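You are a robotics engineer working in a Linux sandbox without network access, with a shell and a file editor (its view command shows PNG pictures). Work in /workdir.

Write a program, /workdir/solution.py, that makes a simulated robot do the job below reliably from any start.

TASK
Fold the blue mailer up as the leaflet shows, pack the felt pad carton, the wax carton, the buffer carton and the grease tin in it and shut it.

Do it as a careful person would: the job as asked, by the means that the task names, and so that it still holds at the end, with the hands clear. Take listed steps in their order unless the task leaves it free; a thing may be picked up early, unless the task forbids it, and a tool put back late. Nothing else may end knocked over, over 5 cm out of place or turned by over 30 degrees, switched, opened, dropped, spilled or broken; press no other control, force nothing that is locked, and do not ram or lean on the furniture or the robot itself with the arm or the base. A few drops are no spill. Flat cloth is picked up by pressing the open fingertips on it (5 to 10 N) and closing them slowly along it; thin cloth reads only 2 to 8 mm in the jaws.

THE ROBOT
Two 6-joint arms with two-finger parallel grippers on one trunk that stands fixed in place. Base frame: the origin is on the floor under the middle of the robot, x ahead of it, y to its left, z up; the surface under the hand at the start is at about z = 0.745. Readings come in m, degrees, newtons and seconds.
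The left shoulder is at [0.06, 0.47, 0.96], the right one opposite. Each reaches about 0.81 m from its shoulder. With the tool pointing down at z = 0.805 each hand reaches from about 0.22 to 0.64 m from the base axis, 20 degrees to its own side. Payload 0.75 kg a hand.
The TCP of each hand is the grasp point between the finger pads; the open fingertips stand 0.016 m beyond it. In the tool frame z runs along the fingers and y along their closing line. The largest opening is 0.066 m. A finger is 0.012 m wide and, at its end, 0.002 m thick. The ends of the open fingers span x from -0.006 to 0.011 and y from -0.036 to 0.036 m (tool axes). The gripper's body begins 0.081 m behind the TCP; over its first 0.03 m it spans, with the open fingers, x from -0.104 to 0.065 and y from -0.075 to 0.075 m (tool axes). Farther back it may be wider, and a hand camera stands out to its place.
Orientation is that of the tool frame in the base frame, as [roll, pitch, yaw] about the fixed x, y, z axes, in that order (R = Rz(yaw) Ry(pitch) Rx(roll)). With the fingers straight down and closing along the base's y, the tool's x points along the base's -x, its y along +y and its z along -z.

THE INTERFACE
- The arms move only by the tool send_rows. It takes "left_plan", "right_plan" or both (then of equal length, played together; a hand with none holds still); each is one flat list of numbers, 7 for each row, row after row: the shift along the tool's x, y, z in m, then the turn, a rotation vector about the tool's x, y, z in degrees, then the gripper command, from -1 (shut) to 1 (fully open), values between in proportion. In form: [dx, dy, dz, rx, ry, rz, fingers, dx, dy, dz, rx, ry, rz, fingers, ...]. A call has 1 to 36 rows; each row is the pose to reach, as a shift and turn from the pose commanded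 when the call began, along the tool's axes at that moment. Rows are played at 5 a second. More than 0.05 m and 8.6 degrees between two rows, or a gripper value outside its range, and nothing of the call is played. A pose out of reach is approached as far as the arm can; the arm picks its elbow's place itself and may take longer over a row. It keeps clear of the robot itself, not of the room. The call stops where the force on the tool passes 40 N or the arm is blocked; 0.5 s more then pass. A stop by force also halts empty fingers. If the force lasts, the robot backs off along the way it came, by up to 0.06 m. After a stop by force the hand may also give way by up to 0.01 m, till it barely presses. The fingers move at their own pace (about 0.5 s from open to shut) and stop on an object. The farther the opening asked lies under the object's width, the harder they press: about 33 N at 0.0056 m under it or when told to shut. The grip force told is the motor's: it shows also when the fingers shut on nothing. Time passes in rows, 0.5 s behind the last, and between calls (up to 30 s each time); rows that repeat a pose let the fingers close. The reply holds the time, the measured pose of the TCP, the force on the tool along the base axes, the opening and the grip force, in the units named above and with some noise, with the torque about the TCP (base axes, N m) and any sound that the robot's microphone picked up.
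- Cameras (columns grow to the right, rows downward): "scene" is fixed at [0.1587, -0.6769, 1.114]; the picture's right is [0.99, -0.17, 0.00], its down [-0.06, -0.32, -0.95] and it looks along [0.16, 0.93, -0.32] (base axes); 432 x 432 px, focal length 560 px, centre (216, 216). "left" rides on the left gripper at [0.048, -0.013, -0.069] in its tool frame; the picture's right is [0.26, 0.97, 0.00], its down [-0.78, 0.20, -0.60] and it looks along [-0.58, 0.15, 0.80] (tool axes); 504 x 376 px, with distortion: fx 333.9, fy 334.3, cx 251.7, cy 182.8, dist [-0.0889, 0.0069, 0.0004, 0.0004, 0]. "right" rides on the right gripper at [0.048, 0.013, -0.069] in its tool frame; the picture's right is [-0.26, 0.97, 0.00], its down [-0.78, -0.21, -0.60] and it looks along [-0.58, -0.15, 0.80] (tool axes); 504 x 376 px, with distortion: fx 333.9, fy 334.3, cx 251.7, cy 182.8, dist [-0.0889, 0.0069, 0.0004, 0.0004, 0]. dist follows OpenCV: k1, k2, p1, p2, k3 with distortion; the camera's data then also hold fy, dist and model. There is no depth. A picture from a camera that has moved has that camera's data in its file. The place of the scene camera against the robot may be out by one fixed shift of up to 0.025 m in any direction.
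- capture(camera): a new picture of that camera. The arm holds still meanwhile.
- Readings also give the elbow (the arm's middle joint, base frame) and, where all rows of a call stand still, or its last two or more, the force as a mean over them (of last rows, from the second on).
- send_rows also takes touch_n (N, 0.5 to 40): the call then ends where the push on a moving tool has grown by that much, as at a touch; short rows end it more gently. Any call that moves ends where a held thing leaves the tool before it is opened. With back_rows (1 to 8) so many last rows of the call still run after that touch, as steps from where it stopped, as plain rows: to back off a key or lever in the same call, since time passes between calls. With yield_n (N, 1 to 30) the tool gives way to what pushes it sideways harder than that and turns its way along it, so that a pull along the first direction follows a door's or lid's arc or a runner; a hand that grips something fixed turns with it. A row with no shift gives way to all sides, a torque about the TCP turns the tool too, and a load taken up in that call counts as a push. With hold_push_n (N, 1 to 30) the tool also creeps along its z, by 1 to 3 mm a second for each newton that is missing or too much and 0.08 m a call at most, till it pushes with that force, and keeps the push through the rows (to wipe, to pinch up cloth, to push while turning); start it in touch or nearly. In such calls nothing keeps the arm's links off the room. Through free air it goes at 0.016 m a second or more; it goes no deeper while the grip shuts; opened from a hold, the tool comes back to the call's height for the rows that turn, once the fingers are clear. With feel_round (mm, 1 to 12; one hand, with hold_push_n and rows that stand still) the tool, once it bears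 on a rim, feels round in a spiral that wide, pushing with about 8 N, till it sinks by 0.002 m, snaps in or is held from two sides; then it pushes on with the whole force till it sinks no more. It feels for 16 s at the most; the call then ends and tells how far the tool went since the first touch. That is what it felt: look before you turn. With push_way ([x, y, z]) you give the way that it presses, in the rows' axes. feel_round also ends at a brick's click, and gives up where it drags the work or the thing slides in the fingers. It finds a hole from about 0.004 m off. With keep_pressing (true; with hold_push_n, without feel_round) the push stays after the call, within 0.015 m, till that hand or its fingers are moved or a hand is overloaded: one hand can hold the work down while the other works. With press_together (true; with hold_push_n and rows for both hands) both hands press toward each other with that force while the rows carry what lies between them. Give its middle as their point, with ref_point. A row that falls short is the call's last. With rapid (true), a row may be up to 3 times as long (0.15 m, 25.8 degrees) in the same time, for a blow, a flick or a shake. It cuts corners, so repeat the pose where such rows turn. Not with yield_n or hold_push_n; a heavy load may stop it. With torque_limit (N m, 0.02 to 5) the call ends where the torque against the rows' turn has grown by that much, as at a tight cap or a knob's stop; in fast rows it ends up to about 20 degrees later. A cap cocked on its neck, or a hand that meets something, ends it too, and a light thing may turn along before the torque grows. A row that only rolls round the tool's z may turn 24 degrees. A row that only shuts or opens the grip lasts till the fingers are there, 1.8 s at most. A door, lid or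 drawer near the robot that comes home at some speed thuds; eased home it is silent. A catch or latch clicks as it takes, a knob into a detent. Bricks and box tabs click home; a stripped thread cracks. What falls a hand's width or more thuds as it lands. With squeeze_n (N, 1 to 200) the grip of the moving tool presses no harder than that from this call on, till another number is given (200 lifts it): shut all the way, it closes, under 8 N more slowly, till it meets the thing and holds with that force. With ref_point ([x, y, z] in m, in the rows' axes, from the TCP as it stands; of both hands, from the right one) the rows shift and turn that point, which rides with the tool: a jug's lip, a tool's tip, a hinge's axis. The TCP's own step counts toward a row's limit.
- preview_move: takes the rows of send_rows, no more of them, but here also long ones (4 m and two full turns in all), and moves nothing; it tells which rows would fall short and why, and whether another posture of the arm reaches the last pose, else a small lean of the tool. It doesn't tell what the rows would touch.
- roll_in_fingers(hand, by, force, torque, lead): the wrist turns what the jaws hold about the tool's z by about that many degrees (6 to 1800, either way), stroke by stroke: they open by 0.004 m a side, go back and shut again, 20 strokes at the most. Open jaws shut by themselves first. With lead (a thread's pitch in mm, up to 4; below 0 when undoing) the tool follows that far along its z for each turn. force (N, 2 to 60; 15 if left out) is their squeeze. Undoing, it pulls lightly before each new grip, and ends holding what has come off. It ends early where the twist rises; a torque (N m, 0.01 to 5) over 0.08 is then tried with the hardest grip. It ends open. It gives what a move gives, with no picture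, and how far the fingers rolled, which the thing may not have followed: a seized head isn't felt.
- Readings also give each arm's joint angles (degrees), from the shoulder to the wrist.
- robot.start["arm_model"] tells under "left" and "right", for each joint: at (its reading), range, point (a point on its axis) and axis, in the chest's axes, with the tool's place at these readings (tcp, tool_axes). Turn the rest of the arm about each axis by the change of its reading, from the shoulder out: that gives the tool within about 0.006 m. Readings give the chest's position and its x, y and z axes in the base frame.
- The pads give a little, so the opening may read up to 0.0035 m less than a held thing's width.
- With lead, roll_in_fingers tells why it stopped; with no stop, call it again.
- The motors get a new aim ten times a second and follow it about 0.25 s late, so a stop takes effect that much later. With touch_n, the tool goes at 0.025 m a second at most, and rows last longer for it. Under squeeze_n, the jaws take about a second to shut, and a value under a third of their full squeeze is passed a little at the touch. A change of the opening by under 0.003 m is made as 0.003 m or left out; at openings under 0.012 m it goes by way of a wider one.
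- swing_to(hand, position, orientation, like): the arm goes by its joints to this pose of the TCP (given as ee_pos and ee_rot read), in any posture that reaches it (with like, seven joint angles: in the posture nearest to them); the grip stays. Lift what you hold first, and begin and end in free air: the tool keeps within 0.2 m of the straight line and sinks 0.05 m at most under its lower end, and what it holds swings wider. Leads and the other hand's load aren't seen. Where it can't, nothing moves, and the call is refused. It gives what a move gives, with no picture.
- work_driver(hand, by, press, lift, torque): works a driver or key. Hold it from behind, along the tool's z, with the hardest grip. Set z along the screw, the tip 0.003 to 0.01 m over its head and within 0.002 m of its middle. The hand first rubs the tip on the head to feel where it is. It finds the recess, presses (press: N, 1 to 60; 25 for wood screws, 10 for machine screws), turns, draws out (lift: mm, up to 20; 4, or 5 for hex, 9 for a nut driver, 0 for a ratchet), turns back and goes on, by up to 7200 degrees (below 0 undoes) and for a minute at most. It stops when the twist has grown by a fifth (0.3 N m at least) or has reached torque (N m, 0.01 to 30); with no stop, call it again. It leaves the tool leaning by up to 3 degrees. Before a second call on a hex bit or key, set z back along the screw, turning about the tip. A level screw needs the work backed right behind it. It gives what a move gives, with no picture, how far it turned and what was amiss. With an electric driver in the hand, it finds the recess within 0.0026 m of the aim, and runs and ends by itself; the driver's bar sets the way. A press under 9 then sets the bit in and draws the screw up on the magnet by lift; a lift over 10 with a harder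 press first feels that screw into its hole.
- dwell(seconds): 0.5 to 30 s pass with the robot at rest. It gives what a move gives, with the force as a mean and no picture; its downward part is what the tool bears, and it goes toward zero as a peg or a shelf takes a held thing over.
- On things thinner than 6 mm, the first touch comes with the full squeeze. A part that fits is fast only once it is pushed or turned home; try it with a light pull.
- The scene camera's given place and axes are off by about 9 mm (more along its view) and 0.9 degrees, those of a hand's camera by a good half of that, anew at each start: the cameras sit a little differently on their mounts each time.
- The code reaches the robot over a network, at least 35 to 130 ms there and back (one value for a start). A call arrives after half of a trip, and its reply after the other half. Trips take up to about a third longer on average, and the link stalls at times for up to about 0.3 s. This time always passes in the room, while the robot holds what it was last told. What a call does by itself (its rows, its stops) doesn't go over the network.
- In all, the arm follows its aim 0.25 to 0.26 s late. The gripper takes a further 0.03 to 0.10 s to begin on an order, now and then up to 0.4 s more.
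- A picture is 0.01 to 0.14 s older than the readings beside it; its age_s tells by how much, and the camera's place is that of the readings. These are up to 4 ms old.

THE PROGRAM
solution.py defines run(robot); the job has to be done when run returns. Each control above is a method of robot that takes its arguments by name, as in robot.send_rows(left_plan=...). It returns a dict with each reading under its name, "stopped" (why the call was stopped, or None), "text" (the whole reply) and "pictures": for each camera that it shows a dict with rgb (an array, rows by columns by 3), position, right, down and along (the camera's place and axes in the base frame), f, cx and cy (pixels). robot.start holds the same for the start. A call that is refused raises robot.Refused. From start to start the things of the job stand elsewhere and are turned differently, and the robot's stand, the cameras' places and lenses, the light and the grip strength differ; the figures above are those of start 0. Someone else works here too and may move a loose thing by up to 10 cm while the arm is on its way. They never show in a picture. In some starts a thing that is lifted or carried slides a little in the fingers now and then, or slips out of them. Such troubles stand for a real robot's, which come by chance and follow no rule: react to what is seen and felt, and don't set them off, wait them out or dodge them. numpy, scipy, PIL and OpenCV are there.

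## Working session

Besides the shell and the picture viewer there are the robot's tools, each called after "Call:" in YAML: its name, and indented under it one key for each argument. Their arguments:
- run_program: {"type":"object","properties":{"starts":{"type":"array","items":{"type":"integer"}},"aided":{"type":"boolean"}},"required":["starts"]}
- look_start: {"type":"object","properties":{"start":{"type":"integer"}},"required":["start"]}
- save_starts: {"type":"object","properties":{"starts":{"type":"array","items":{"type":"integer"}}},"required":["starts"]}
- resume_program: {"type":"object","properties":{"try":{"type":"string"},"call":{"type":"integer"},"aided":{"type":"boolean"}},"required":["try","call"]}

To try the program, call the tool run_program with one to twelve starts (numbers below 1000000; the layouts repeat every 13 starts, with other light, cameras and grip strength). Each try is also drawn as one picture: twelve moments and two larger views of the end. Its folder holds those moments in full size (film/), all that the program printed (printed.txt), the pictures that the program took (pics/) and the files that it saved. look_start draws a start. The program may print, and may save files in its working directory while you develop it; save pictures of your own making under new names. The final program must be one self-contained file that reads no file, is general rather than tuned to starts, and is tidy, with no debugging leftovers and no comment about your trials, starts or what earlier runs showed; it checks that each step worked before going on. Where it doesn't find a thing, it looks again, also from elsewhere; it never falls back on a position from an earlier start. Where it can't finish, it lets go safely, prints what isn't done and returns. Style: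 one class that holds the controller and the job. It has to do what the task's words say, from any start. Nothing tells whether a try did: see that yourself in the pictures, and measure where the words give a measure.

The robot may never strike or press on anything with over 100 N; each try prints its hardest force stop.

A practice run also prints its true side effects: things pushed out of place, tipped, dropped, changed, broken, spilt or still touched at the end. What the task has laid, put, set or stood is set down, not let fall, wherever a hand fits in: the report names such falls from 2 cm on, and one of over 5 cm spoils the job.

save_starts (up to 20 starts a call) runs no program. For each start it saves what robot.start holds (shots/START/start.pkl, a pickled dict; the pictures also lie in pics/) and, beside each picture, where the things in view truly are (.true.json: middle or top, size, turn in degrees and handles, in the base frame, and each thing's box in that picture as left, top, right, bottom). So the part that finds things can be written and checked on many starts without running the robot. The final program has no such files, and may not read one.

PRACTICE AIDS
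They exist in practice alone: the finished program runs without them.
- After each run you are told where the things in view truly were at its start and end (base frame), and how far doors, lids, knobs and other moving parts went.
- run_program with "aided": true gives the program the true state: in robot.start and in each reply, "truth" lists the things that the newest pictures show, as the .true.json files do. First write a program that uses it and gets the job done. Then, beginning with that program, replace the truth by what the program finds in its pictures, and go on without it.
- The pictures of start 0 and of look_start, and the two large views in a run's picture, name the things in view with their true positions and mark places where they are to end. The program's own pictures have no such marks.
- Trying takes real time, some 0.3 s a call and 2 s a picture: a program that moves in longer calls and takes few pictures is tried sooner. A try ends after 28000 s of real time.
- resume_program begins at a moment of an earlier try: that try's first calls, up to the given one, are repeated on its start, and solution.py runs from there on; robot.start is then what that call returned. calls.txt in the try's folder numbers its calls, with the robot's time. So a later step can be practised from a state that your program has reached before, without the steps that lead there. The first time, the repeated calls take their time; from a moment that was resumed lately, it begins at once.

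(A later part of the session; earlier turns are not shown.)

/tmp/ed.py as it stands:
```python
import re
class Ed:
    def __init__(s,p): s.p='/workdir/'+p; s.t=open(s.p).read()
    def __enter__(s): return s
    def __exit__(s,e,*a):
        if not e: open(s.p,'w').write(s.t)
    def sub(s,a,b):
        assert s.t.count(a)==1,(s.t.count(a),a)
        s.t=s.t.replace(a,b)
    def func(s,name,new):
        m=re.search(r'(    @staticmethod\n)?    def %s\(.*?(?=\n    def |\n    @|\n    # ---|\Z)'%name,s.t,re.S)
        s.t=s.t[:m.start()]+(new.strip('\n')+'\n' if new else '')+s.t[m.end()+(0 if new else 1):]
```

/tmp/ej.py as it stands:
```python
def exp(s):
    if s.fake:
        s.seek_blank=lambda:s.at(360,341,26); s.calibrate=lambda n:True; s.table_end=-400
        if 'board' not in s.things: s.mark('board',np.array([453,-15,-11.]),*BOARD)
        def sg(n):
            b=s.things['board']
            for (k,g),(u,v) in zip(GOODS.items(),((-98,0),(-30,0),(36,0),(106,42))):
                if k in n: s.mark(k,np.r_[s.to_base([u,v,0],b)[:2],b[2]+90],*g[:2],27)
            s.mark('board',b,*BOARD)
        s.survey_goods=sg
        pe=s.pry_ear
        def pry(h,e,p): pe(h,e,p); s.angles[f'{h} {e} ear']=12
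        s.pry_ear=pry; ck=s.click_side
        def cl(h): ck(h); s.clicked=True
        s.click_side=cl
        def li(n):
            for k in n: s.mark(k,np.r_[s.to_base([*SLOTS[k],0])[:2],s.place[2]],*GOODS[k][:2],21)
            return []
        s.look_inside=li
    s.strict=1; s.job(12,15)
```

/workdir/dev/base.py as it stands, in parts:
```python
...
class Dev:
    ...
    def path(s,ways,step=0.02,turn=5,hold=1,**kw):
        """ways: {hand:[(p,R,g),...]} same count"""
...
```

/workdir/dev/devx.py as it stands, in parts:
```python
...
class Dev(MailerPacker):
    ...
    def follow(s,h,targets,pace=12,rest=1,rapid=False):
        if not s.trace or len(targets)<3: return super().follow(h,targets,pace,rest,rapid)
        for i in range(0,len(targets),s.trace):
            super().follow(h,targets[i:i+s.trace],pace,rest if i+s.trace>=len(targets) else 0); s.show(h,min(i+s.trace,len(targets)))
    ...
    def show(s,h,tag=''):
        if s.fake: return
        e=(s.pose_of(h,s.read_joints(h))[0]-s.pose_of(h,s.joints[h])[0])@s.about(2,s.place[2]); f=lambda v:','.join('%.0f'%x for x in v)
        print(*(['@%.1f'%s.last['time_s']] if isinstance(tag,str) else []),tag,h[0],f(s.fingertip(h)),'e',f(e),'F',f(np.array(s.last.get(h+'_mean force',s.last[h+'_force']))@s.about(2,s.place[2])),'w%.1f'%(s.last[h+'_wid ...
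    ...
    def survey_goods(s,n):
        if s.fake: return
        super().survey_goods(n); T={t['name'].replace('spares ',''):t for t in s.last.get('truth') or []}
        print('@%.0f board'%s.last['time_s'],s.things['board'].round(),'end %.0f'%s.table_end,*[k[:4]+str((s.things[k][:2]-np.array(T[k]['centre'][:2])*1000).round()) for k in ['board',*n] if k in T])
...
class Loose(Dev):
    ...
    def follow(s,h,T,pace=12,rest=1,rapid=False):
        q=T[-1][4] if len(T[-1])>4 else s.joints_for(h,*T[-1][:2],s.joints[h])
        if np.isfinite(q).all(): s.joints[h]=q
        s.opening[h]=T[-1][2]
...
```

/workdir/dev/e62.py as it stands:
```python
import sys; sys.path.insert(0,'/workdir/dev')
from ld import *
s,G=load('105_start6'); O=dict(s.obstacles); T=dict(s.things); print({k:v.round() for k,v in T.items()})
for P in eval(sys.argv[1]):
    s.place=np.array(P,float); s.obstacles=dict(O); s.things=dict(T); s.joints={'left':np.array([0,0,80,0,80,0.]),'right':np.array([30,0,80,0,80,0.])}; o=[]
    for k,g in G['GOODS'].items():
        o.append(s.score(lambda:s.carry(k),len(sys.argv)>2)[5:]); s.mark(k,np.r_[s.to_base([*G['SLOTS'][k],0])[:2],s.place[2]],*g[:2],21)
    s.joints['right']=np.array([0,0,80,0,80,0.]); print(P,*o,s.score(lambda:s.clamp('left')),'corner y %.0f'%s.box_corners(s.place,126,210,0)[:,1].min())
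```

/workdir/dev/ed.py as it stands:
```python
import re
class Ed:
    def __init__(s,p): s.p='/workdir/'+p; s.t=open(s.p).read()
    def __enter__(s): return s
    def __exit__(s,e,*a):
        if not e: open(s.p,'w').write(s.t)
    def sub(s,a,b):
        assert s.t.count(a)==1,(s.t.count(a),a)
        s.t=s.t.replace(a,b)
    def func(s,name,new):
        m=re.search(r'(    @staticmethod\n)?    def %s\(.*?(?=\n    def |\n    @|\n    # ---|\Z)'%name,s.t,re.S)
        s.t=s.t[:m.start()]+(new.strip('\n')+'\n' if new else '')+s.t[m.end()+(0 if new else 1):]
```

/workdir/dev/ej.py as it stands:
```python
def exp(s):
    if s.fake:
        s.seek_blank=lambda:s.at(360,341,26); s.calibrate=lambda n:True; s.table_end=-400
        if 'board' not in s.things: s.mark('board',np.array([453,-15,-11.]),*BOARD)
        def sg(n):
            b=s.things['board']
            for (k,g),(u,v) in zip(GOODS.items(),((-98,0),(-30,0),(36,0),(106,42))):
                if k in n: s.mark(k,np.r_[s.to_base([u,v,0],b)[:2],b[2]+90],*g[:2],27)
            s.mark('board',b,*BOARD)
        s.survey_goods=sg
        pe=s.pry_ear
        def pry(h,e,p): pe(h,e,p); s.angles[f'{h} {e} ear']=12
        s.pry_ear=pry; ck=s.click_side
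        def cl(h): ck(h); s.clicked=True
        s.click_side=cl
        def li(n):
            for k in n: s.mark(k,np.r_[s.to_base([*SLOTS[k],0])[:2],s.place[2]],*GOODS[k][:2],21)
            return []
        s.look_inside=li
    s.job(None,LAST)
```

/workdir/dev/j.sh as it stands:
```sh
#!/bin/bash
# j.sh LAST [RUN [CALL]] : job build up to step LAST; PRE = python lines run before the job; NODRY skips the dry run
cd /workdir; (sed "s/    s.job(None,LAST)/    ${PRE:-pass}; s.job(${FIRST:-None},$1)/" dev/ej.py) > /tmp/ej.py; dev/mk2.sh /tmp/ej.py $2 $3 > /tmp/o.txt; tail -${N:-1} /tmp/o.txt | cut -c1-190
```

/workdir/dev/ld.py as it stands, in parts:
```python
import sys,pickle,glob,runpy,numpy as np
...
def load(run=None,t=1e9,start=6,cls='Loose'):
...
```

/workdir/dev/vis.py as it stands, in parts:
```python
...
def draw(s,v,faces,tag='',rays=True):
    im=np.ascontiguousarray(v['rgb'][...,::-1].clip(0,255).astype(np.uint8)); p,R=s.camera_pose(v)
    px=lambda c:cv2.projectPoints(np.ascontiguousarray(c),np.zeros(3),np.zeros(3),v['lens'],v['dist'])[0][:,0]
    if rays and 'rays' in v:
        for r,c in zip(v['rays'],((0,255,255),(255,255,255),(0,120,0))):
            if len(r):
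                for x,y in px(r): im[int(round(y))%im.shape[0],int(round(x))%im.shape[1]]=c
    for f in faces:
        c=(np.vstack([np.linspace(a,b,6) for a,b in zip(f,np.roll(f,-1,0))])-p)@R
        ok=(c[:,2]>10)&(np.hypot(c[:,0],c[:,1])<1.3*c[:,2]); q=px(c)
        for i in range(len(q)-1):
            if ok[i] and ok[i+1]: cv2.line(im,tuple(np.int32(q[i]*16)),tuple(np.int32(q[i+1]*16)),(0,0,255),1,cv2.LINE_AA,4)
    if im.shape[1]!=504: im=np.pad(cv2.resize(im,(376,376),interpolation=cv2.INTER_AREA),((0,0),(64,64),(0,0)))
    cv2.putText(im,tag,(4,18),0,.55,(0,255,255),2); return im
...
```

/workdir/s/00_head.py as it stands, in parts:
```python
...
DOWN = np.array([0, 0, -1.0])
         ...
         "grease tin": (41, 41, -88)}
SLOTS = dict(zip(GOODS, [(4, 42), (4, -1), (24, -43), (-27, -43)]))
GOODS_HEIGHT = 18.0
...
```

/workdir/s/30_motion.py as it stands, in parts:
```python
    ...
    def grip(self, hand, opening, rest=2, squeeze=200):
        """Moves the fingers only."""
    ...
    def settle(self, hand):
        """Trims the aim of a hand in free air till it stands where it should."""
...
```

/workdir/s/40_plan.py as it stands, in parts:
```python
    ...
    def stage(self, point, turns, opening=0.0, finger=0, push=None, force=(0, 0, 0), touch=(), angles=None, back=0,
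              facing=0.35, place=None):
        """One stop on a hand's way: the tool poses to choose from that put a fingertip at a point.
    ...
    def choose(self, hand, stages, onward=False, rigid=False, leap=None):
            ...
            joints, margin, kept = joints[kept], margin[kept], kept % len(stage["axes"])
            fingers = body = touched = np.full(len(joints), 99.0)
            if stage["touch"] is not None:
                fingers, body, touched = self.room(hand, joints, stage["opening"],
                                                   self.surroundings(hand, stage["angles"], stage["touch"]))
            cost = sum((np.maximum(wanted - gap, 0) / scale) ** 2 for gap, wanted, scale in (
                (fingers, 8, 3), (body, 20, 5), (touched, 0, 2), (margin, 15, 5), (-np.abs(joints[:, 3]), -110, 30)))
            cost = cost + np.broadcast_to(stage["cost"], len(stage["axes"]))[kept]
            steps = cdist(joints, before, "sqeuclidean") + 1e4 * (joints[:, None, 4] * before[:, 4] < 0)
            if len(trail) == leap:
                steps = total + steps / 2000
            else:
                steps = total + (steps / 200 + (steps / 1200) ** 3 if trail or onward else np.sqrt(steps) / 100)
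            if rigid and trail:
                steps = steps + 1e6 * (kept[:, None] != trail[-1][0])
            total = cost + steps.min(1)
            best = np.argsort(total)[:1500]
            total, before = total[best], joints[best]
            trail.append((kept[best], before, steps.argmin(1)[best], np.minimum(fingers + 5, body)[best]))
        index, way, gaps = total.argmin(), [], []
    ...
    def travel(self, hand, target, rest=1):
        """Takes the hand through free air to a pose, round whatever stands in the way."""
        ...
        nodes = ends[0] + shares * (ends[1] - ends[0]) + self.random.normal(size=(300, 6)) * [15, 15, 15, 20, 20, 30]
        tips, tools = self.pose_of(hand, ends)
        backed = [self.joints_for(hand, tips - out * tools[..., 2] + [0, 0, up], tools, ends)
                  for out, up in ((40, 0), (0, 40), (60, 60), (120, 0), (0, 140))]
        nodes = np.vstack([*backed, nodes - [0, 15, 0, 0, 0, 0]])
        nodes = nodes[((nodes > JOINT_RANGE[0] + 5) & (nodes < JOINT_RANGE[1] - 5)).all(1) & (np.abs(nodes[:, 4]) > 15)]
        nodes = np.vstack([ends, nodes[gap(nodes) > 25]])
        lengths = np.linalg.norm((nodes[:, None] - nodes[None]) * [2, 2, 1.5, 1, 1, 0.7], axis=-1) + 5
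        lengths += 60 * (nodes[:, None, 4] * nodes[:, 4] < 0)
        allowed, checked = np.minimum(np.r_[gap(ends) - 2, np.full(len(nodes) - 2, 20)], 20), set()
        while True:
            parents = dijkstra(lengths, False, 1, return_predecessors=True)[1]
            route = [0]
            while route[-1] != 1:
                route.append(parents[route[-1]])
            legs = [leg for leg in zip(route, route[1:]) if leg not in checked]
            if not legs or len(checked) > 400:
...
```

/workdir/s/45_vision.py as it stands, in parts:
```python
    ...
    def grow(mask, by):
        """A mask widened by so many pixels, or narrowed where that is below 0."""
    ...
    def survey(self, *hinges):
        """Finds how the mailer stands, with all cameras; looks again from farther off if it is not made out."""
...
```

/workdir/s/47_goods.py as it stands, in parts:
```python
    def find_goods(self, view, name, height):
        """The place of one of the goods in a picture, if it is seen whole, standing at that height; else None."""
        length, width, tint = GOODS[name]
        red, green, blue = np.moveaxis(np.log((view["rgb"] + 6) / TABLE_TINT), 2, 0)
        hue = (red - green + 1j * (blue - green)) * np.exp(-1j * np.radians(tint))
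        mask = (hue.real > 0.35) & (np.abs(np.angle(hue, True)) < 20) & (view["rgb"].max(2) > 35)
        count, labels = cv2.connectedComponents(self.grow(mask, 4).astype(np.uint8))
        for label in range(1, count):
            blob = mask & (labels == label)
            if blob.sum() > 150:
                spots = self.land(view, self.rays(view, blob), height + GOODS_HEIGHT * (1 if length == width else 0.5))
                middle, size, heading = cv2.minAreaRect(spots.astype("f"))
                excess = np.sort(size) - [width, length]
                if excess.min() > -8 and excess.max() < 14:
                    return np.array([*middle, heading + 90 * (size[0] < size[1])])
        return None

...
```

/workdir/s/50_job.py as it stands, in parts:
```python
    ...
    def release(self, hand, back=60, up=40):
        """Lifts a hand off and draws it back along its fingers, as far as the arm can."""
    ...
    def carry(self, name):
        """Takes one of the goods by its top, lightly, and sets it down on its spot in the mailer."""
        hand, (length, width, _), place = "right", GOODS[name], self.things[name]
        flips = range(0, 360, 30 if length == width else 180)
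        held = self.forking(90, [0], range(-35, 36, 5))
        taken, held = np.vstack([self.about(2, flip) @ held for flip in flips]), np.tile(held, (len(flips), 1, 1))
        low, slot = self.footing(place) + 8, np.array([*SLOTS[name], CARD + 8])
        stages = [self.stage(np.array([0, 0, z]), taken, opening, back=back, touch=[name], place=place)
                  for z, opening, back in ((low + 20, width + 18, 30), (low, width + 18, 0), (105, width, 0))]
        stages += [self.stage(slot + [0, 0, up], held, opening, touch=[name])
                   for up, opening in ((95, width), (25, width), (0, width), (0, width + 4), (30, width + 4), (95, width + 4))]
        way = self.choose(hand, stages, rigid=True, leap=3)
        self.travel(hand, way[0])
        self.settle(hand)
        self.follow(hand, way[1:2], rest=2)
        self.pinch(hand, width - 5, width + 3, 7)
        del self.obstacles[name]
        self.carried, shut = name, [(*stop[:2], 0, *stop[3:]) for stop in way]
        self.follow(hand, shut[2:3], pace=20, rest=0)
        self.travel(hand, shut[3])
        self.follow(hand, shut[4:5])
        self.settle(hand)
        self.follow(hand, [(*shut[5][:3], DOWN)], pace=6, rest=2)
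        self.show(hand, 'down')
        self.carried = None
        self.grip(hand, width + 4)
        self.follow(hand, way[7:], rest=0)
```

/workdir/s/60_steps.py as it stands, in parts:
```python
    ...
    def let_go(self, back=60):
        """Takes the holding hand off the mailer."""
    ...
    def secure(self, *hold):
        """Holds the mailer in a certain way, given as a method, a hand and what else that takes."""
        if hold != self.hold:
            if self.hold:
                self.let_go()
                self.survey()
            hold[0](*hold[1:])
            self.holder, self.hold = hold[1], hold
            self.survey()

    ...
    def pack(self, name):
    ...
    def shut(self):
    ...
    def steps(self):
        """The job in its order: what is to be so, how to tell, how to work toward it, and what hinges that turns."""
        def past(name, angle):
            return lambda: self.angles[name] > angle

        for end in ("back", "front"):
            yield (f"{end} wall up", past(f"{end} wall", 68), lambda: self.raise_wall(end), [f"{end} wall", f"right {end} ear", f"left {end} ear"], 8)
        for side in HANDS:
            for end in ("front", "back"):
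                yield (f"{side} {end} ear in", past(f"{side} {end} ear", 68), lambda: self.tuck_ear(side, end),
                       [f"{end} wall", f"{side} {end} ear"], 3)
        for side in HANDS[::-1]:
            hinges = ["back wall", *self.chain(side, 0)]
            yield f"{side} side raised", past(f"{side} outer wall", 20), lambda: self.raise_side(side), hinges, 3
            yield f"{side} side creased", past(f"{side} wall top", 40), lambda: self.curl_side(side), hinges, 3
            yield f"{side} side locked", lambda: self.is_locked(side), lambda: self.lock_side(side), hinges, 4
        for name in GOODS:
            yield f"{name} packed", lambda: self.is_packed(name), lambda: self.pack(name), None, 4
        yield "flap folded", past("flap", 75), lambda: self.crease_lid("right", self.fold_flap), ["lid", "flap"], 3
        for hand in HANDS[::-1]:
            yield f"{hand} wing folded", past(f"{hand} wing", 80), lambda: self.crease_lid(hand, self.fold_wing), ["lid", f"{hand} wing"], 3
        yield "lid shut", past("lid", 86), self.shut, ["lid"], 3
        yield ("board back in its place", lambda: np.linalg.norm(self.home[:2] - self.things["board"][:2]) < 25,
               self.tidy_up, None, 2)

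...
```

View /workdir/runs/106_start6/film.png

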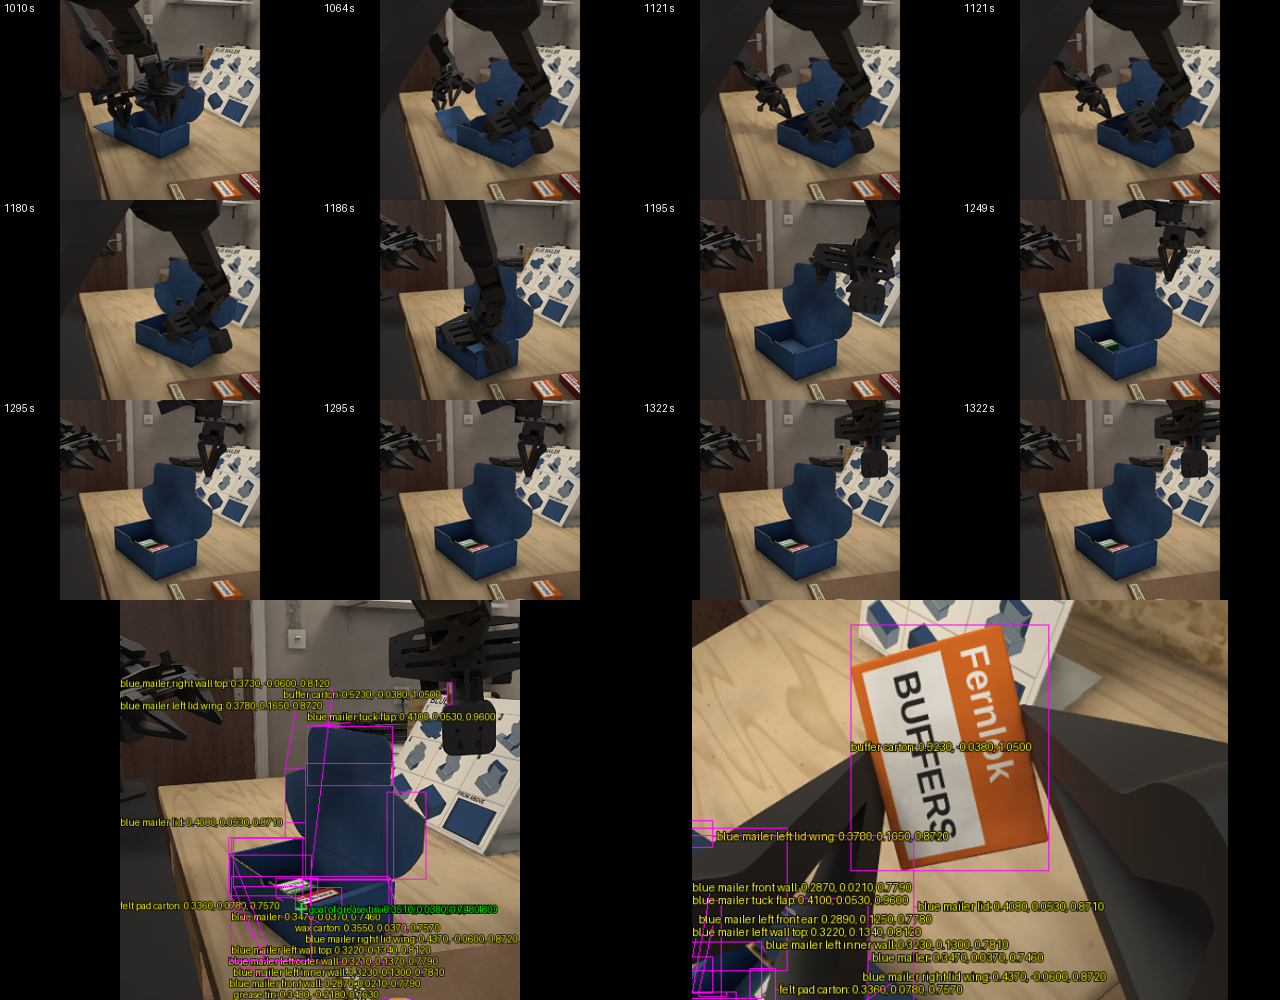

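```bash
cd /workdir && cat > /tmp/p.py <<'EOF'
import sys; sys.path.insert(0,'/workdir/dev')
from ed import Ed
with Ed('s/40_plan.py') as e:
    e.sub('''            steps = cdist(joints, before, "sqeuclidean") + 1e4 * (joints[:, None, 4] * before[:, 4] < 0)
            if len(trail) == leap:
                steps = total + steps / 2000
''','''            flips = joints[:, None, 4] * before[:, 4] < 0
            steps = cdist(joints, before, "sqeuclidean") + 1e4 * flips
            if len(trail) == leap:
                steps = total + steps / 2000 + 500 * flips
''')
    e.sub("lengths += 60 * (nodes","lengths += (600 if self.carried else 60) * (nodes")
with Ed('s/50_job.py') as e:
    e.sub('''        self.follow(hand, shut[2:3], pace=20, rest=0)
        self.travel(hand, shut[3])
        self.follow(hand, shut[4:5])
        self.settle(hand)
        self.follow(hand, [(*shut[5][:3], DOWN)], pace=6, rest=2)
        self.show(hand, 'down')
        self.carried = None
        self.grip(hand, width + 4)
        self.follow(hand, way[7:], rest=0)''','''        try:
            self.follow(hand, shut[2:3], pace=20, rest=0)
            self.set_down(hand, shut[3:6], width)
        except (RuntimeError, self.robot.Refused):
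            if self.last[f"{hand}_width"] * 1000 > width - 8:
                self.release(hand, 0, 40)
                self.set_down(hand, [shut[2], shut[0], shut[1]], width)
            raise
        self.follow(hand, way[7:], rest=0)

    def set_down(self, hand, way, width):
        """Takes what a hand carries to the start of a way, lowers it along that, and lets go."""
        self.travel(hand, way[0])
        self.follow(hand, way[1:2])
        self.settle(hand)
        self.follow(hand, [(*way[2][:3], DOWN)], pace=6, rest=2)
        self.show(hand, 'down')
        self.carried = None
        self.grip(hand, width + 4)''')
EOF
python3 /tmp/p.py; python3 dev/e62.py "[(348,40,15)]" 1; grep -n "1290\.\|1291\.\|1289\." runs/106_start6/calls.txt | cut -c1-100; grep -c . runs/106_start6/calls.txt; tail -3 runs/106_start6/calls.txt | cut -c1-300
```

```text
{'board': array([ 455., -197.,  172.]), 'buffer carton': array([ 423., -185.,   83.]), 'felt pad carton': array([ 557., -204.,   83.]), 'grease tin': array([ 347., -215.,   68.]), 'wax carton': array([ 489., -194.,   83.])}
choose r q5 58 cost 72 gap 32 10 40 18 12 4 3 12 18 | 68/20/0 -0/20/0 -0/20/0 -0/20/0 lwt:f 4 liw:f 4
choose r q5 91 cost 32 gap 16 9 36 18 14 4 3 18 18 | -112/20/0 -0/20/0 -0/20/0 -0/20/0 felt pad carton:f 4 lid:b[ 84 -13 -45] 19
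choose r q5 37 cost 78 gap 29 8 40 15 12 3 3 12 15 | 68/30/0 -0/30/0 -0/30/0 -0/30/0 wax carton:f 4 row:b[-41 -62 -73] 8
choose r q5 50 cost 23 gap 40 12 40 22 18 5 4 21 22 | 0/0/-7 0/0/0 0/0/0 0/0/0 wax carton:f 5 riw:f 10
(348, 40, 15) 72/3 32/3 78/3 23/4 clam:6/25 corner y -78
706:706 1289.0 s send_rows
707:707 1290.0 s send_rows
708:708 1290.1 s capture
709:709 1291.8 s send_rows
727
725 1318.0 s send_rows
726 1321.6 s send_rows
727 1321.7 s capture
```

```bash
cd /workdir && START=6 N=60 PRE="s.strict=1" FIRST=14 dev/j.sh 20 106_start6 707 | grep -v park
```

```text
== 14 buffer carton packed @1322
carry r q5 37 cost 76 gap 29 8 40 13 11 4 2 12 13 | 67/25/0 -0/25/0 -0/25/0 -0/25/0 wax carton:f 4 riw:f 10
== 15 grease tin packed @1322
carry r q5 49 cost 22 gap 40 12 40 26 18 5 4 22 26 | 0/0/-23 0/0/-0 0/0/-0 0/0/-0 wax carton:f 5 rwt:f 11
== 16 flap folded @1322
clamp l q5 31 cost 13 gap 9 15 15 | -90/20/0 -90/20/0 -90/20/0 right:b[ 77  -7 -62] 12 low:f 33
clamp_sid l q5 34 cost 3 gap 21 15 | 0/20/-0 0/20/-0
bend r q5 91 cost 87 gap 40 7 7 7 7 7 7 7 7 7 29 40 | 95/20/175 39/33/-124 20/85/-92 23/61/-102 flap:b[ 30   0 -55] 9 left:b[-137  -46 -102] 25
flatten r q5 69 cost 8 gap 37 18 40 40 40 40 39 31 27 24 | 90/30/0 90/30/0 90/30/0 90/30/0
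== 17 right wing folded @1322
bend r q5 -45 cost 43 gap 40 20 20 20 20 20 20 17 13 13 31 38 | 89/70/179 66/70/179 20/70/180 41/70/180
flatten r q5 -78 cost 2 gap 40 20 40 40 40 40 38 30 24 20 | 80/90/-180 80/90/-180 80/90/-180 80/90/-180
== 18 left wing folded @1322
clamp_sid r q5 73 cost 10 gap 26 7 | -0/30/0 -0/30/0 fw:f 9 rw:b[ 76  13 -54] 11
bend l q5 -92 cost 42 gap 40 20 20 20 20 20 20 17 13 13 31 38 | -89/70/-179 -66/70/-179 -20/70/-180 -41/70/-180
flatten l q5 -89 cost 2 gap 40 17 40 40 40 39 33 27 24 21 | -80/80/180 -80/80/180 -80/80/180 -80/80/180
== 19 lid shut @1322
press_rid l q5 64 cost 4 gap 29 11 10 | -90/30/180 -90/30/180 -90/30/180
shut_lid r q5 72 cost 68 gap 29 13 7 7 16 27 27 27 25 17 30 30 24 | 126/53/129 121/36/144 32/41/-115 90/30/-180 lid:b[ 49  -7 -56] 8 flap:b[ 45  -7 -52] 12
== 20 board back in its place @1322
slide l q5 58 cost 9 gap 36 24 19 40 40 40 40 40 | -90/40/180 -90/40/180 -90/40/180 -90/40/180
slide r q5 47 cost 18 gap 40 30 22 40 40 40 40 40 | 102/40/0 102/40/0 102/40/0 102/40/0
dry ok: robot 313 s, cpu 8.9 s, max rotvec step 7.9state at 1290.0 for 106_start6 call 707 time 1290.0
```

```bash
cd /workdir && cat > /tmp/p.py <<'EOF'
import sys; sys.path.insert(0,'/workdir/dev')
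from ed import Ed
with Ed('s/60_steps.py') as e:
    e.sub('''        self.let_go()
        self.survey()
        self.survey_goods([name] if''','''        if self.holder:
            self.let_go()
            self.survey()
        self.survey_goods([name] if''')
    e.sub("lambda: self.pack(name), None, 4","lambda: self.pack(name), [], 4")
EOF
python3 /tmp/p.py; START=6 N=1 PRE="s.strict=1" FIRST=14 dev/j.sh 20 106_start6 707; sed -n '/def lookouts/,/def calibrate/p' s/45_vision.py
```

```text
dry ok: robot 314 s, cpu 8.9 s, max rotvec step 7.9
    def lookouts(self, hand, point, distances, toward=0, spread=180, slants=(0, 45)):
        """A stage whose poses show a point (x, y, and its height if any) clear of the fingers, seen toward a heading."""
        eye, lens = self.eye[hand]
        sight = lens @ [0, -0.2, 1] / np.hypot(0.2, 1)
        looks = self.turns @ sight
        slant = np.degrees(np.arccos(np.clip(-looks[:, 2], -1, 1)))
        aside = (np.degrees(np.arctan2(looks[:, 1], looks[:, 0])) - toward + 180) % 360 - 180
        turns = self.turns[(slant >= slants[0]) & (slant <= slants[1]) & (np.abs(aside) <= spread) & (self.turns[:, 2, 2] < -0.45)]
        points = np.vstack([turns @ ([2, 0, 16] - eye - distance * sight) for distance in distances])
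        return self.stage(points + [*point, 0][:3], np.tile(turns, (len(distances), 1, 1)), OPEN, place=(0, 0, 0))

    def look_from(self, hand, stage):
        """Takes a hand to one of a stage's poses, and a picture from there once the arm is at rest."""
        self.travel(hand, self.choose(hand, [stage])[0])
        self.play(hand, [(self.joints[hand], OPEN, np.zeros(3))], 1)
        return self.view(hand)

    def calibrate(self, count):state at 1290.0 for 106_start6 call 707 time 1290.0
```

Call:
resume_program:
  try: "106_start6"
  call: 707
  aided: true

```text
start 6: the program ran to its end; ended at 1414 s after 84 calls; force stops 0; side effects: spares kit was pushed out of place; picture: runs/107_start6/film.png
truly, at the start (base frame, m): blue mailer middle [0.36, 0.341, 0.746], turned -64.0 degrees; felt pad carton middle [0.549, -0.035, 0.763], turned -101.0 degrees; blue mailer inside top [0.364, 0.343, 0.748], turned -64.0 degrees; wax carton middle [0.483, -0.021, 0.763], turned -101.0 degrees; buffer carton middle [0.418, -0.008, 0.763], turned -101.0 degrees; grease tin middle [0.341, -0.036, 0.763], turned -101.0 degrees; spares board middle [0.453, -0.015, 0.749], turned -101.0 degrees; blue mailer right inner wall middle [0.453, 0.156, 0.746], turned to 0.0 degrees (shut 90.0, open 0.0); blue mailer right front ear middle [0.334, 0.186, 0.746], turned to -0.0 degrees (shut 90.0, open 0.0); blue mailer front wall middle [0.276, 0.3, 0.746], turned to 0.0 degrees (shut 90.0, open 0.0); blue mailer right wall top middle [0.437, 0.188, 0.746], turned to 0.0 degrees (shut 90.0, open 0.0); blue mailer back wall middle [0.444, 0.383, 0.746], turned to -0.0 degrees (shut 90.0, open 0.0); blue mailer left outer wall middle [0.299, 0.463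, 0.746], turned to 0.0 degrees (shut 90.0, open 0.0); blue mailer right outer wall middle [0.421, 0.22, 0.746], turned to 0.0 degrees (shut 90.0, open 0.0); blue mailer left front ear middle [0.22, 0.414, 0.746], turned to -0.0 degrees (shut 90.0, open 0.0); blue mailer left back ear middle [0.386, 0.497, 0.746], turned to 0.0 degrees (shut 90.0, open 0.0)
truly, at the end (base frame, m): blue mailer middle [0.347, 0.037, 0.746], turned -75.0 degrees; felt pad carton middle [0.336, 0.078, 0.757], turned -165.0 degrees; blue mailer inside top [0.351, 0.038, 0.748], turned -75.0 degrees; wax carton middle [0.354, 0.039, 0.757], turned 15.0 degrees; buffer carton middle [0.38, 0.002, 0.757], turned -165.0 degrees; grease tin middle [0.334, -0.01, 0.765], turned -86.0 degrees; blue mailer right lid wing middle [0.437, -0.06, 0.872], turned to 1.3 degrees (shut 90.0, open 0.0); blue mailer left lid wing middle [0.378, 0.165, 0.872], turned to 1.2 degrees (shut 90.0, open 0.0); blue mailer left wall top middle [0.322, 0.134, 0.812], turned to 79.8 degrees (shut 90.0, open 0.0); blue mailer tuck flap middle [0.41, 0.053, 0.96], turned to -1.2 degrees (shut 90.0, open 0.0); blue mailer left inner wall middle [0.323, 0.13, 0.781], turned to 99.4 degrees (shut 90.0, open 0.0); blue mailer left outer wall middle [0.321, 0.137, 0.779], turned to 89.7 degrees (shut 90.0, open 0.0); blue mailer lid middle [0.408, 0.053, 0.871], turned to -0.2 degrees (shut 90.0, open 0.0); blue mailer front wall middle [0.287, 0.021, 0.779], turned to 89.4 degrees (shut 90.0, open 0.0); blue mailer right wall top middle [0.373, -0.06, 0.812], turned to 80.2 degrees (shut 90.0, open 0.0); blue mailer right back ear middle [0.406, -0.051, 0.778], turned to 89.5 degrees (shut 90.0, open 0.0)
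truly, parts that move: blue mailer right inner wall turns from 90 (shut) to 0 (open) degrees: 0 at the start, 0 to 99.1 on the way, 99.1 at the end; blue mailer right front ear turns from 90 (shut) to 0 (open) degrees: -0 at the start, -0 to 89.6 on the way, 89.6 at the end; blue mailer front wall turns from 90 (shut) to 0 (open) degrees: 0 at the start, 0 to 89.4 on the way, 89.4 at the end; blue mailer right wall top turns from 90 (shut) to 0 (open) degrees: 0 at the start, 0 to 80.2 on the way, 80.2 at the end; blue mailer back wall turns from 90 (shut) to 0 (open) degrees: -0 at the start, -0 to 89.4 on the way, 89.4 at the end; blue mailer left outer wall turns from 90 (shut) to 0 (open) degrees: 0 at the start, 0 to 89.7 on the way, 89.7 at the end; blue mailer right outer wall turns from 90 (shut) to 0 (open) degrees: 0 at the start, 0 to 89.6 on the way, 89.6 at the end; blue mailer left front ear turns from 90 (shut) to 0 (open) degrees: -0 at the start, -0 to 89.6 on the way, 89.6 at the end
== 14 buffer carton packed @1290
@1292 board [ 457. -191.  172.] end -304 buff[1. 3.]
@1313.3 pinch r 19,-237,18 e 3,1,1 F -4,-1,3 w39.2  M347,37,15 row=90 riw=99 rwt=80 rw=1 lw=1 lwt=80 flap=-1 lfe=90 liw=99
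@1336.3 down r 23,-43,11 e -1,0,-0 F 1,-0,4 w39.2  bw=89 fw=89 low=90
@1346 board [ 456. -193.  172.] end -304 boar[-3.  5.]
@1351 obs0 0.15 348,40,15 e1,3,0 lwt=91(80) liw=91(99)
== 15 grease tin packed @1351
@1355 board [ 455. -197.  172.] end -304 boar[-4.  1.] grea[-0.  2.]
@1367.2 pinch r -68,-249,16 e -1,-2,-1 F 2,2,3 w40.2  rbe=90
@1377.5 down r -27,-43,15 e -0,0,4 F -3,-3,7 w40.2 
grease tin packed: not found: grease tin
   at pack:1512 survey_goods:1683 survey_goods:838
ERR
```

```bash
cd /workdir && ls runs/107_start6/pics | grep png | tail -16 | tr '\n' ' '; python3 - <<'EOF'
import glob,cv2,numpy as np
F=sorted(glob.glob('/workdir/runs/107_start6/pics/*_right.png'))[-11:-5]
I=[cv2.imread(f) for f in F]; print(F[0])
cv2.imwrite('/tmp/a.png',np.vstack([np.hstack(I[:3]),np.hstack(I[3:6])]))
EOF
```

```text
812_right.png 815_scene.png 816_left.png 817_right.png 820_right.png 838_right.png 841_right.png 844_right.png 847_right.png 850_right.png 853_right.png 856_right.png 859_right.png 862_right.png 865_right.png 866_scene.png /workdir/runs/107_start6/pics/820_right.png
```

View /tmp/a.png

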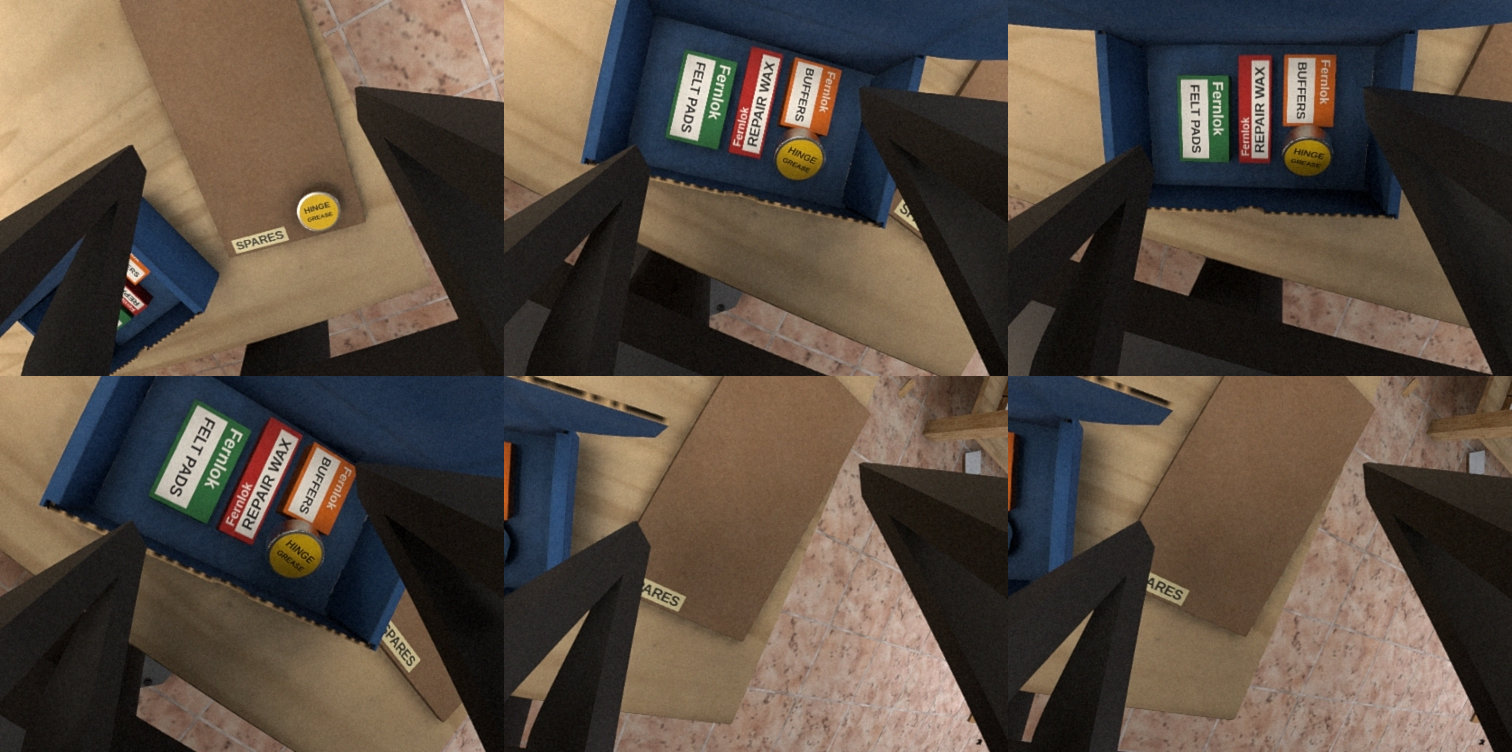

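```bash
cd /workdir && cat > /tmp/t.py <<'EOF'
import sys; sys.path.insert(0,'/workdir/dev')
from ld import *
import cv2,json
s,G=load('107_start6')
for n in (820,838,841,844):
    rgb=cv2.imread(f'runs/107_start6/pics/{n}_right.png')[...,::-1].astype('f')
    red,green,blue=np.moveaxis(np.log((rgb+6)/G['TABLE_TINT']),2,0)
    hue=(red-green+1j*(blue-green))
    for k,g in list(G['GOODS'].items())[2:]:
        h=hue*np.exp(-1j*np.radians(g[2])); m=(h.real>.35)&(abs(np.angle(h,True))<20)&(rgb.max(2)>35)
        c,l,st,_=cv2.connectedComponentsWithStats(s.grow(m,4).astype(np.uint8))
        print(n,k,[(*st[i][:4],int((m&(l==i)).sum()),int(np.median(np.angle(hue[m&(l==i)],True)))) for i in range(1,c) if (m&(l==i)).sum()>100])
EOF
python3 /tmp/t.py | sed 's/np.int32//g'
```

```text
820 buffer carton []
820 grease tin [((296), (191), (46), (42), 1026, -84)]
838 buffer carton [((271), (56), (28), (77), 345, -40), ((302), (62), (38), (80), 824, -44)]
838 grease tin [((268), (135), (55), (49), 1482, -84)]
841 buffer carton [((272), (52), (59), (85), 1151, -44)]
841 grease tin [((272), (135), (55), (45), 1334, -84)]
844 buffer carton [((274), (64), (51), (84), 544, -44), ((308), (73), (53), (89), 977, -46)]
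844 grease tin [((265), (153), (61), (52), 1809, -84)]
```

```bash
cd /workdir && cat > /tmp/p.py <<'EOF'
import sys; sys.path.insert(0,'/workdir/dev')
from ed import Ed
with Ed('s/47_goods.py') as e:
    e.sub("if excess.min() > -8 and","if excess.min() > (-14 if length == width else -8) and")
with Ed('s/00_head.py') as e:
    e.sub("[(4, 42), (4, -1), (24, -43), (-27, -43)]","[(4, 42), (4, -1), (25, -43), (-24, -43)]")
with Ed('s/50_job.py') as e:
    e.sub('''        stages += [self.stage(slot + [0, 0, up], held, opening, touch=[name])
                   for up, opening in ((95, width), (25, width), (0, width), (0, width + 4), (30, width + 4), (95, width + 4))]''',
'''        stages += [self.stage(slot + [short, 0, up], held, width + play, touch=[name]) for short, up, play in (
            (-8, 95, 0), (-8, 25, 0), (-8, 5, 0), (0, 4, 0), (0, 0, 0), (0, 30, 4), (0, 95, 4))]''')
    e.sub("shut[3:6], width)","shut[3:8], width)")
    e.sub("self.follow(hand, way[7:], rest=0)\n\n    def set_down","self.follow(hand, way[8:], rest=0)\n\n    def set_down")
    e.sub("self.follow(hand, [(*way[2][:3], DOWN)], pace=6, rest=2)","self.follow(hand, [*way[2:-1], (*way[-1][:3], DOWN)], pace=6, rest=2)")
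EOF
python3 /tmp/p.py; python3 dev/e62.py "[(348,40,15)]" 1|tail -5;  awk '$2>1349 && $2<1356{printf "%s:%s:%s ",$1,$2,substr($4,1,3)}' runs/107_start6/calls.txt
```

```text
choose r q5 61 cost 78 gap 35 11 40 18 13 5 5 4 14 12 | 68/15/0 -0/15/0 -0/15/0 -0/15/0 lwt:f 6 liw:f 6
choose r q5 85 cost 34 gap 26 9 36 18 15 7 6 5 14 12 | -112/15/0 -0/15/0 -0/15/0 -0/15/0 felt pad carton:f 6 lid:b[ 79 -13 -52] 14
choose r q5 37 cost 75 gap 29 8 40 21 11 5 6 4 12 14 | 68/30/0 -0/30/0 -0/30/0 -0/30/0 wax carton:f 5 row:b[-42 -62 -73] 9
choose r q5 50 cost 21 gap 40 12 40 27 18 7 7 5 20 19 | 0/0/-7 0/0/0 0/0/0 0/0/0 wax carton:f 7 riw:f 12
(348, 40, 15) 78/4 34/5 75/4 21/5 clam:6/25 corner y -78
739:1351.2:sen 740:1351.2:cap 741:1351.4:cap 742:1351.5:cap 743:1353.9:sen 744:1354.9:sen 745:1355.0:cap 
```

```bash
cd /workdir && START=6 N=1 PRE="s.strict=1" FIRST=15 dev/j.sh 20 107_start6 739
```

```text
dry ok: robot 267 s, cpu 7.9 s, max rotvec step 7.9state at 1351.2 for 107_start6 call 739 time 1351.2
```

Call:
resume_program:
  try: "107_start6"
  call: 739
  aided: true

```text
start 6: the program ran to its end; ended at 1722 s after 221 calls; force stops 0; side effects: spares kit was pushed out of place; picture: runs/108_start6/film.png
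truly, at the start (base frame, m): blue mailer middle [0.36, 0.341, 0.746], turned -64.0 degrees; felt pad carton middle [0.549, -0.035, 0.763], turned -101.0 degrees; blue mailer inside top [0.364, 0.343, 0.748], turned -64.0 degrees; wax carton middle [0.483, -0.021, 0.763], turned -101.0 degrees; buffer carton middle [0.418, -0.008, 0.763], turned -101.0 degrees; grease tin middle [0.341, -0.036, 0.763], turned -101.0 degrees; spares board middle [0.453, -0.015, 0.749], turned -101.0 degrees; blue mailer right inner wall middle [0.453, 0.156, 0.746], turned to 0.0 degrees (shut 90.0, open 0.0); blue mailer right front ear middle [0.334, 0.186, 0.746], turned to -0.0 degrees (shut 90.0, open 0.0); blue mailer front wall middle [0.276, 0.3, 0.746], turned to 0.0 degrees (shut 90.0, open 0.0); blue mailer right wall top middle [0.437, 0.188, 0.746], turned to 0.0 degrees (shut 90.0, open 0.0); blue mailer back wall middle [0.444, 0.383, 0.746], turned to -0.0 degrees (shut 90.0, open 0.0); blue mailer left outer wall middle [0.299, 0.463, 0.746], turned to 0.0 degrees (shut 90.0, open 0.0); blue mailer right outer wall middle [0.421, 0.22, 0.746], turned to 0.0 degrees (shut 90.0, open 0.0); blue mailer left front ear middle [0.22, 0.414, 0.746], turned to -0.0 degrees (shut 90.0, open 0.0); blue mailer left back ear middle [0.386, 0.497, 0.746], turned to 0.0 degrees (shut 90.0, open 0.0)
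truly, at the end (base frame, m): blue mailer middle [0.425, 0.063, 0.746], turned -111.0 degrees; blue mailer left wall top middle [0.462, 0.156, 0.812], turned to 81.4 degrees (shut 90.0, open 0.0); blue mailer left lid wing middle [0.454, 0.149, 0.813], turned to 92.7 degrees (shut 90.0, open 0.0); blue mailer right wall top middle [0.389, -0.031, 0.812], turned to 81.1 degrees (shut 90.0, open 0.0); blue mailer right lid wing middle [0.388, -0.02, 0.813], turned to 93.3 degrees (shut 90.0, open 0.0); blue mailer left outer wall middle [0.463, 0.159, 0.779], turned to 89.6 degrees (shut 90.0, open 0.0); blue mailer left inner wall middle [0.46, 0.153, 0.781], turned to 97.9 degrees (shut 90.0, open 0.0); blue mailer lid middle [0.43, 0.061, 0.835], turned to 66.1 degrees (shut 90.0, open 0.0); blue mailer tuck flap middle [0.375, 0.082, 0.829], turned to 104.0 degrees (shut 90.0, open 0.0); blue mailer right inner wall middle [0.39, -0.027, 0.781], turned to 98.1 degrees (shut 90.0, open 0.0); blue mailer right outer wall middle [0.388, -0.034, 0.779], turned to 89.6 degrees (shut 90.0, open 0.0); blue mailer front wall middle [0.368, 0.085, 0.779], turned to 89.4 degrees (shut 90.0, open 0.0); blue mailer back wall middle [0.482, 0.041, 0.779], turned to 91.1 degrees (shut 90.0, open 0.0); spares board middle [0.459, -0.198, 0.749], turned -98.0 degrees; mailer leaflet middle [0.807, 0.334, 0.878], turned -90.0 degrees
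truly, parts that move: blue mailer right inner wall turns from 90 (shut) to 0 (open) degrees: 0 at the start, 0 to 99.5 on the way, 98.1 at the end; blue mailer right front ear turns from 90 (shut) to 0 (open) degrees: -0 at the start, -0 to 89.9 on the way, 89.6 at the end; blue mailer front wall turns from 90 (shut) to 0 (open) degrees: 0 at the start, 0 to 90.4 on the way, 89.4 at the end; blue mailer right wall top turns from 90 (shut) to 0 (open) degrees: 0 at the start, 0 to 81.1 on the way, 81.1 at the end; blue mailer back wall turns from 90 (shut) to 0 (open) degrees: -0 at the start, -0 to 91.2 on the way, 91.1 at the end; blue mailer left outer wall turns from 90 (shut) to 0 (open) degrees: 0 at the start, 0 to 90.2 on the way, 89.6 at the end; blue mailer right outer wall turns from 90 (shut) to 0 (open) degrees: 0 at the start, 0 to 90.4 on the way, 89.6 at the end; blue mailer left front ear turns from 90 (shut) to 0 (open) degrees: -0 at the start, -0 to 89.7 on the way, 89.6 at the end
456. -192.  172.] end -304
@1392 obs0 0.16 348,40,15 e1,3,0 lwt=91(80)
== 16 flap folded @1392
@1398 obs1 0.17 348,39,15 e1,2,-0 lwt=90(80) liw=91(99)
@1403.7 pinch l -65,38,50 e -1,-2,2 F -2,7,2 w2.6  M347,36,15 lfe=90
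@1406 obs2 0.14 348,40,15 e1,4,0 lwt=90(80) liw=91(99)
@1414 obs3 0.06 410,71,-20 e-0,2,1 lwt=91(80) liw=91(99)
@1423 obs4 0.10 410,72,-21 e-1,4,0 lwt=91(80) liw=91(99)
@1437 obs5 0.05 409,72,-21 e-2,4,0 lwt=91(80) liw=91(99)
@1441.0 pinch l -20,100,47 e 2,-0,1 F -5,3,3 w8.6  M411,70,-21 lbe=90
@1444 obs6 0.07 410,73,-21 e-1,3,0 lwt=91(81) liw=91(99)
@1481.7 flat r 61,-14,154 e 1,1,5 F -1,-0,6 w6.8  M412,70,-20 flap=172 lwt=81 lid=1
@1488 obs7 0.12 411,74,-20 e-1,4,0 lid=2(-1) flap=101 lwt=92(81) liw=91(99)
== 17 right wing folded @1488
@1521.0 flat r 61,-57,137 e -0,-1,2 F -2,-8,5 w9.0  M412,72,-20 rw=172 flap=102
@1531 obs8 0.08 410,73,-20 e-2,1,0 lid=2(-1) lwt=92(81) liw=91(99) rw=93?
== 18 left wing folded @1531
@1541 obs9 0.11 412,74,-21 e-1,3,0 lwt=91(81) liw=92(98)
@1550 obs10 0.10 413,74,-21 e-0,3,0
@1553.8 pinch r -22,-100,48 e -0,0,2 F -1,2,4 w8.6  M413,72,-21 rfe=90 rw=93
@1556 obs11 0.11 413,75,-21 e0,3,0
@1588.0 flat l 65,64,139 e 4,8,4 F -7,3,3 w8.0  M414,71,-21 t1 lw=172 lid=-0
@1597 obs12 0.08 415,75,-22 e1,4,-1 lid=-0 lw=92? liw=92(98)
== 19 lid shut @1597
@1607 obs13 0.10 415,75,-21 e1,4,-0 lwt=90(81) riw=103(98)
@1616 obs14 0.12 414,74,-21 e0,3,-0 flap=97(102) lwt=89(81) liw=91(98)
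@1623 obs15 0.12 414,75,-21 e-0,4,-0 flap=97(102) lwt=89(81) liw=92(98)
@1640.9 home r -57,-16,67 e 2,-6,-3 F 1,-2,16 w66.0  M401,73,-22 liw=98 lw=93 lid=92 flap=101
@1642.1 home r -57,-17,67 e 2,-6,-3 F 1,4,19 w66.0 
@1652 obs16 0.16 406,75,-21 e6,2,1 bw=93 lid=55 flap=97(101) lwt=89(81) liw=91(98) riw=103(98)
@1655 obs17 0.08 403,76,-21 e3,3,1 lwt=89(81) liw=91(98) riw=102(98)
@1661 obs18 0.10 404,75,-21 e4,2,1 fw=93(89) lwt=89(81) liw=91(98) riw=102(98)
@1673.3 home r -63,-14,65 e 1,-4,2 F -1,-11,20 w65.6  M415,70,-21 bw=91
@1674.5 home r -63,-15,65 e 1,-4,2 F -1,-8,22 w66.0 
@1684 obs19 0.13 413,71,-21 e-1,4,-0 lid=63 flap=97(104) lwt=88(81) liw=91(98)
@1687 obs20 0.11 414,70,-21 e0,3,-0 flap=99(104) lwt=88(81) liw=91(98)
@1696 obs21 0.11 414,71,-21 e-0,4,-0 flap=102 lwt=88(81) liw=91(98)
@1708.7 home r -61,-15,64 e 2,-5,-2 F -1,-8,17 w66.0  M426,64,-21
@1709.9 home r -60,-15,64 e 2,-5,-2 F -0,-0,22 w66.0 
@1720 obs22 0.10 426,65,-22 e1,2,-1 fw=94(89) lid=66 lwt=87(81) liw=92(98)
ERR it did not get the lid shut
 M425,63,-21 lid=66 flap=104
```

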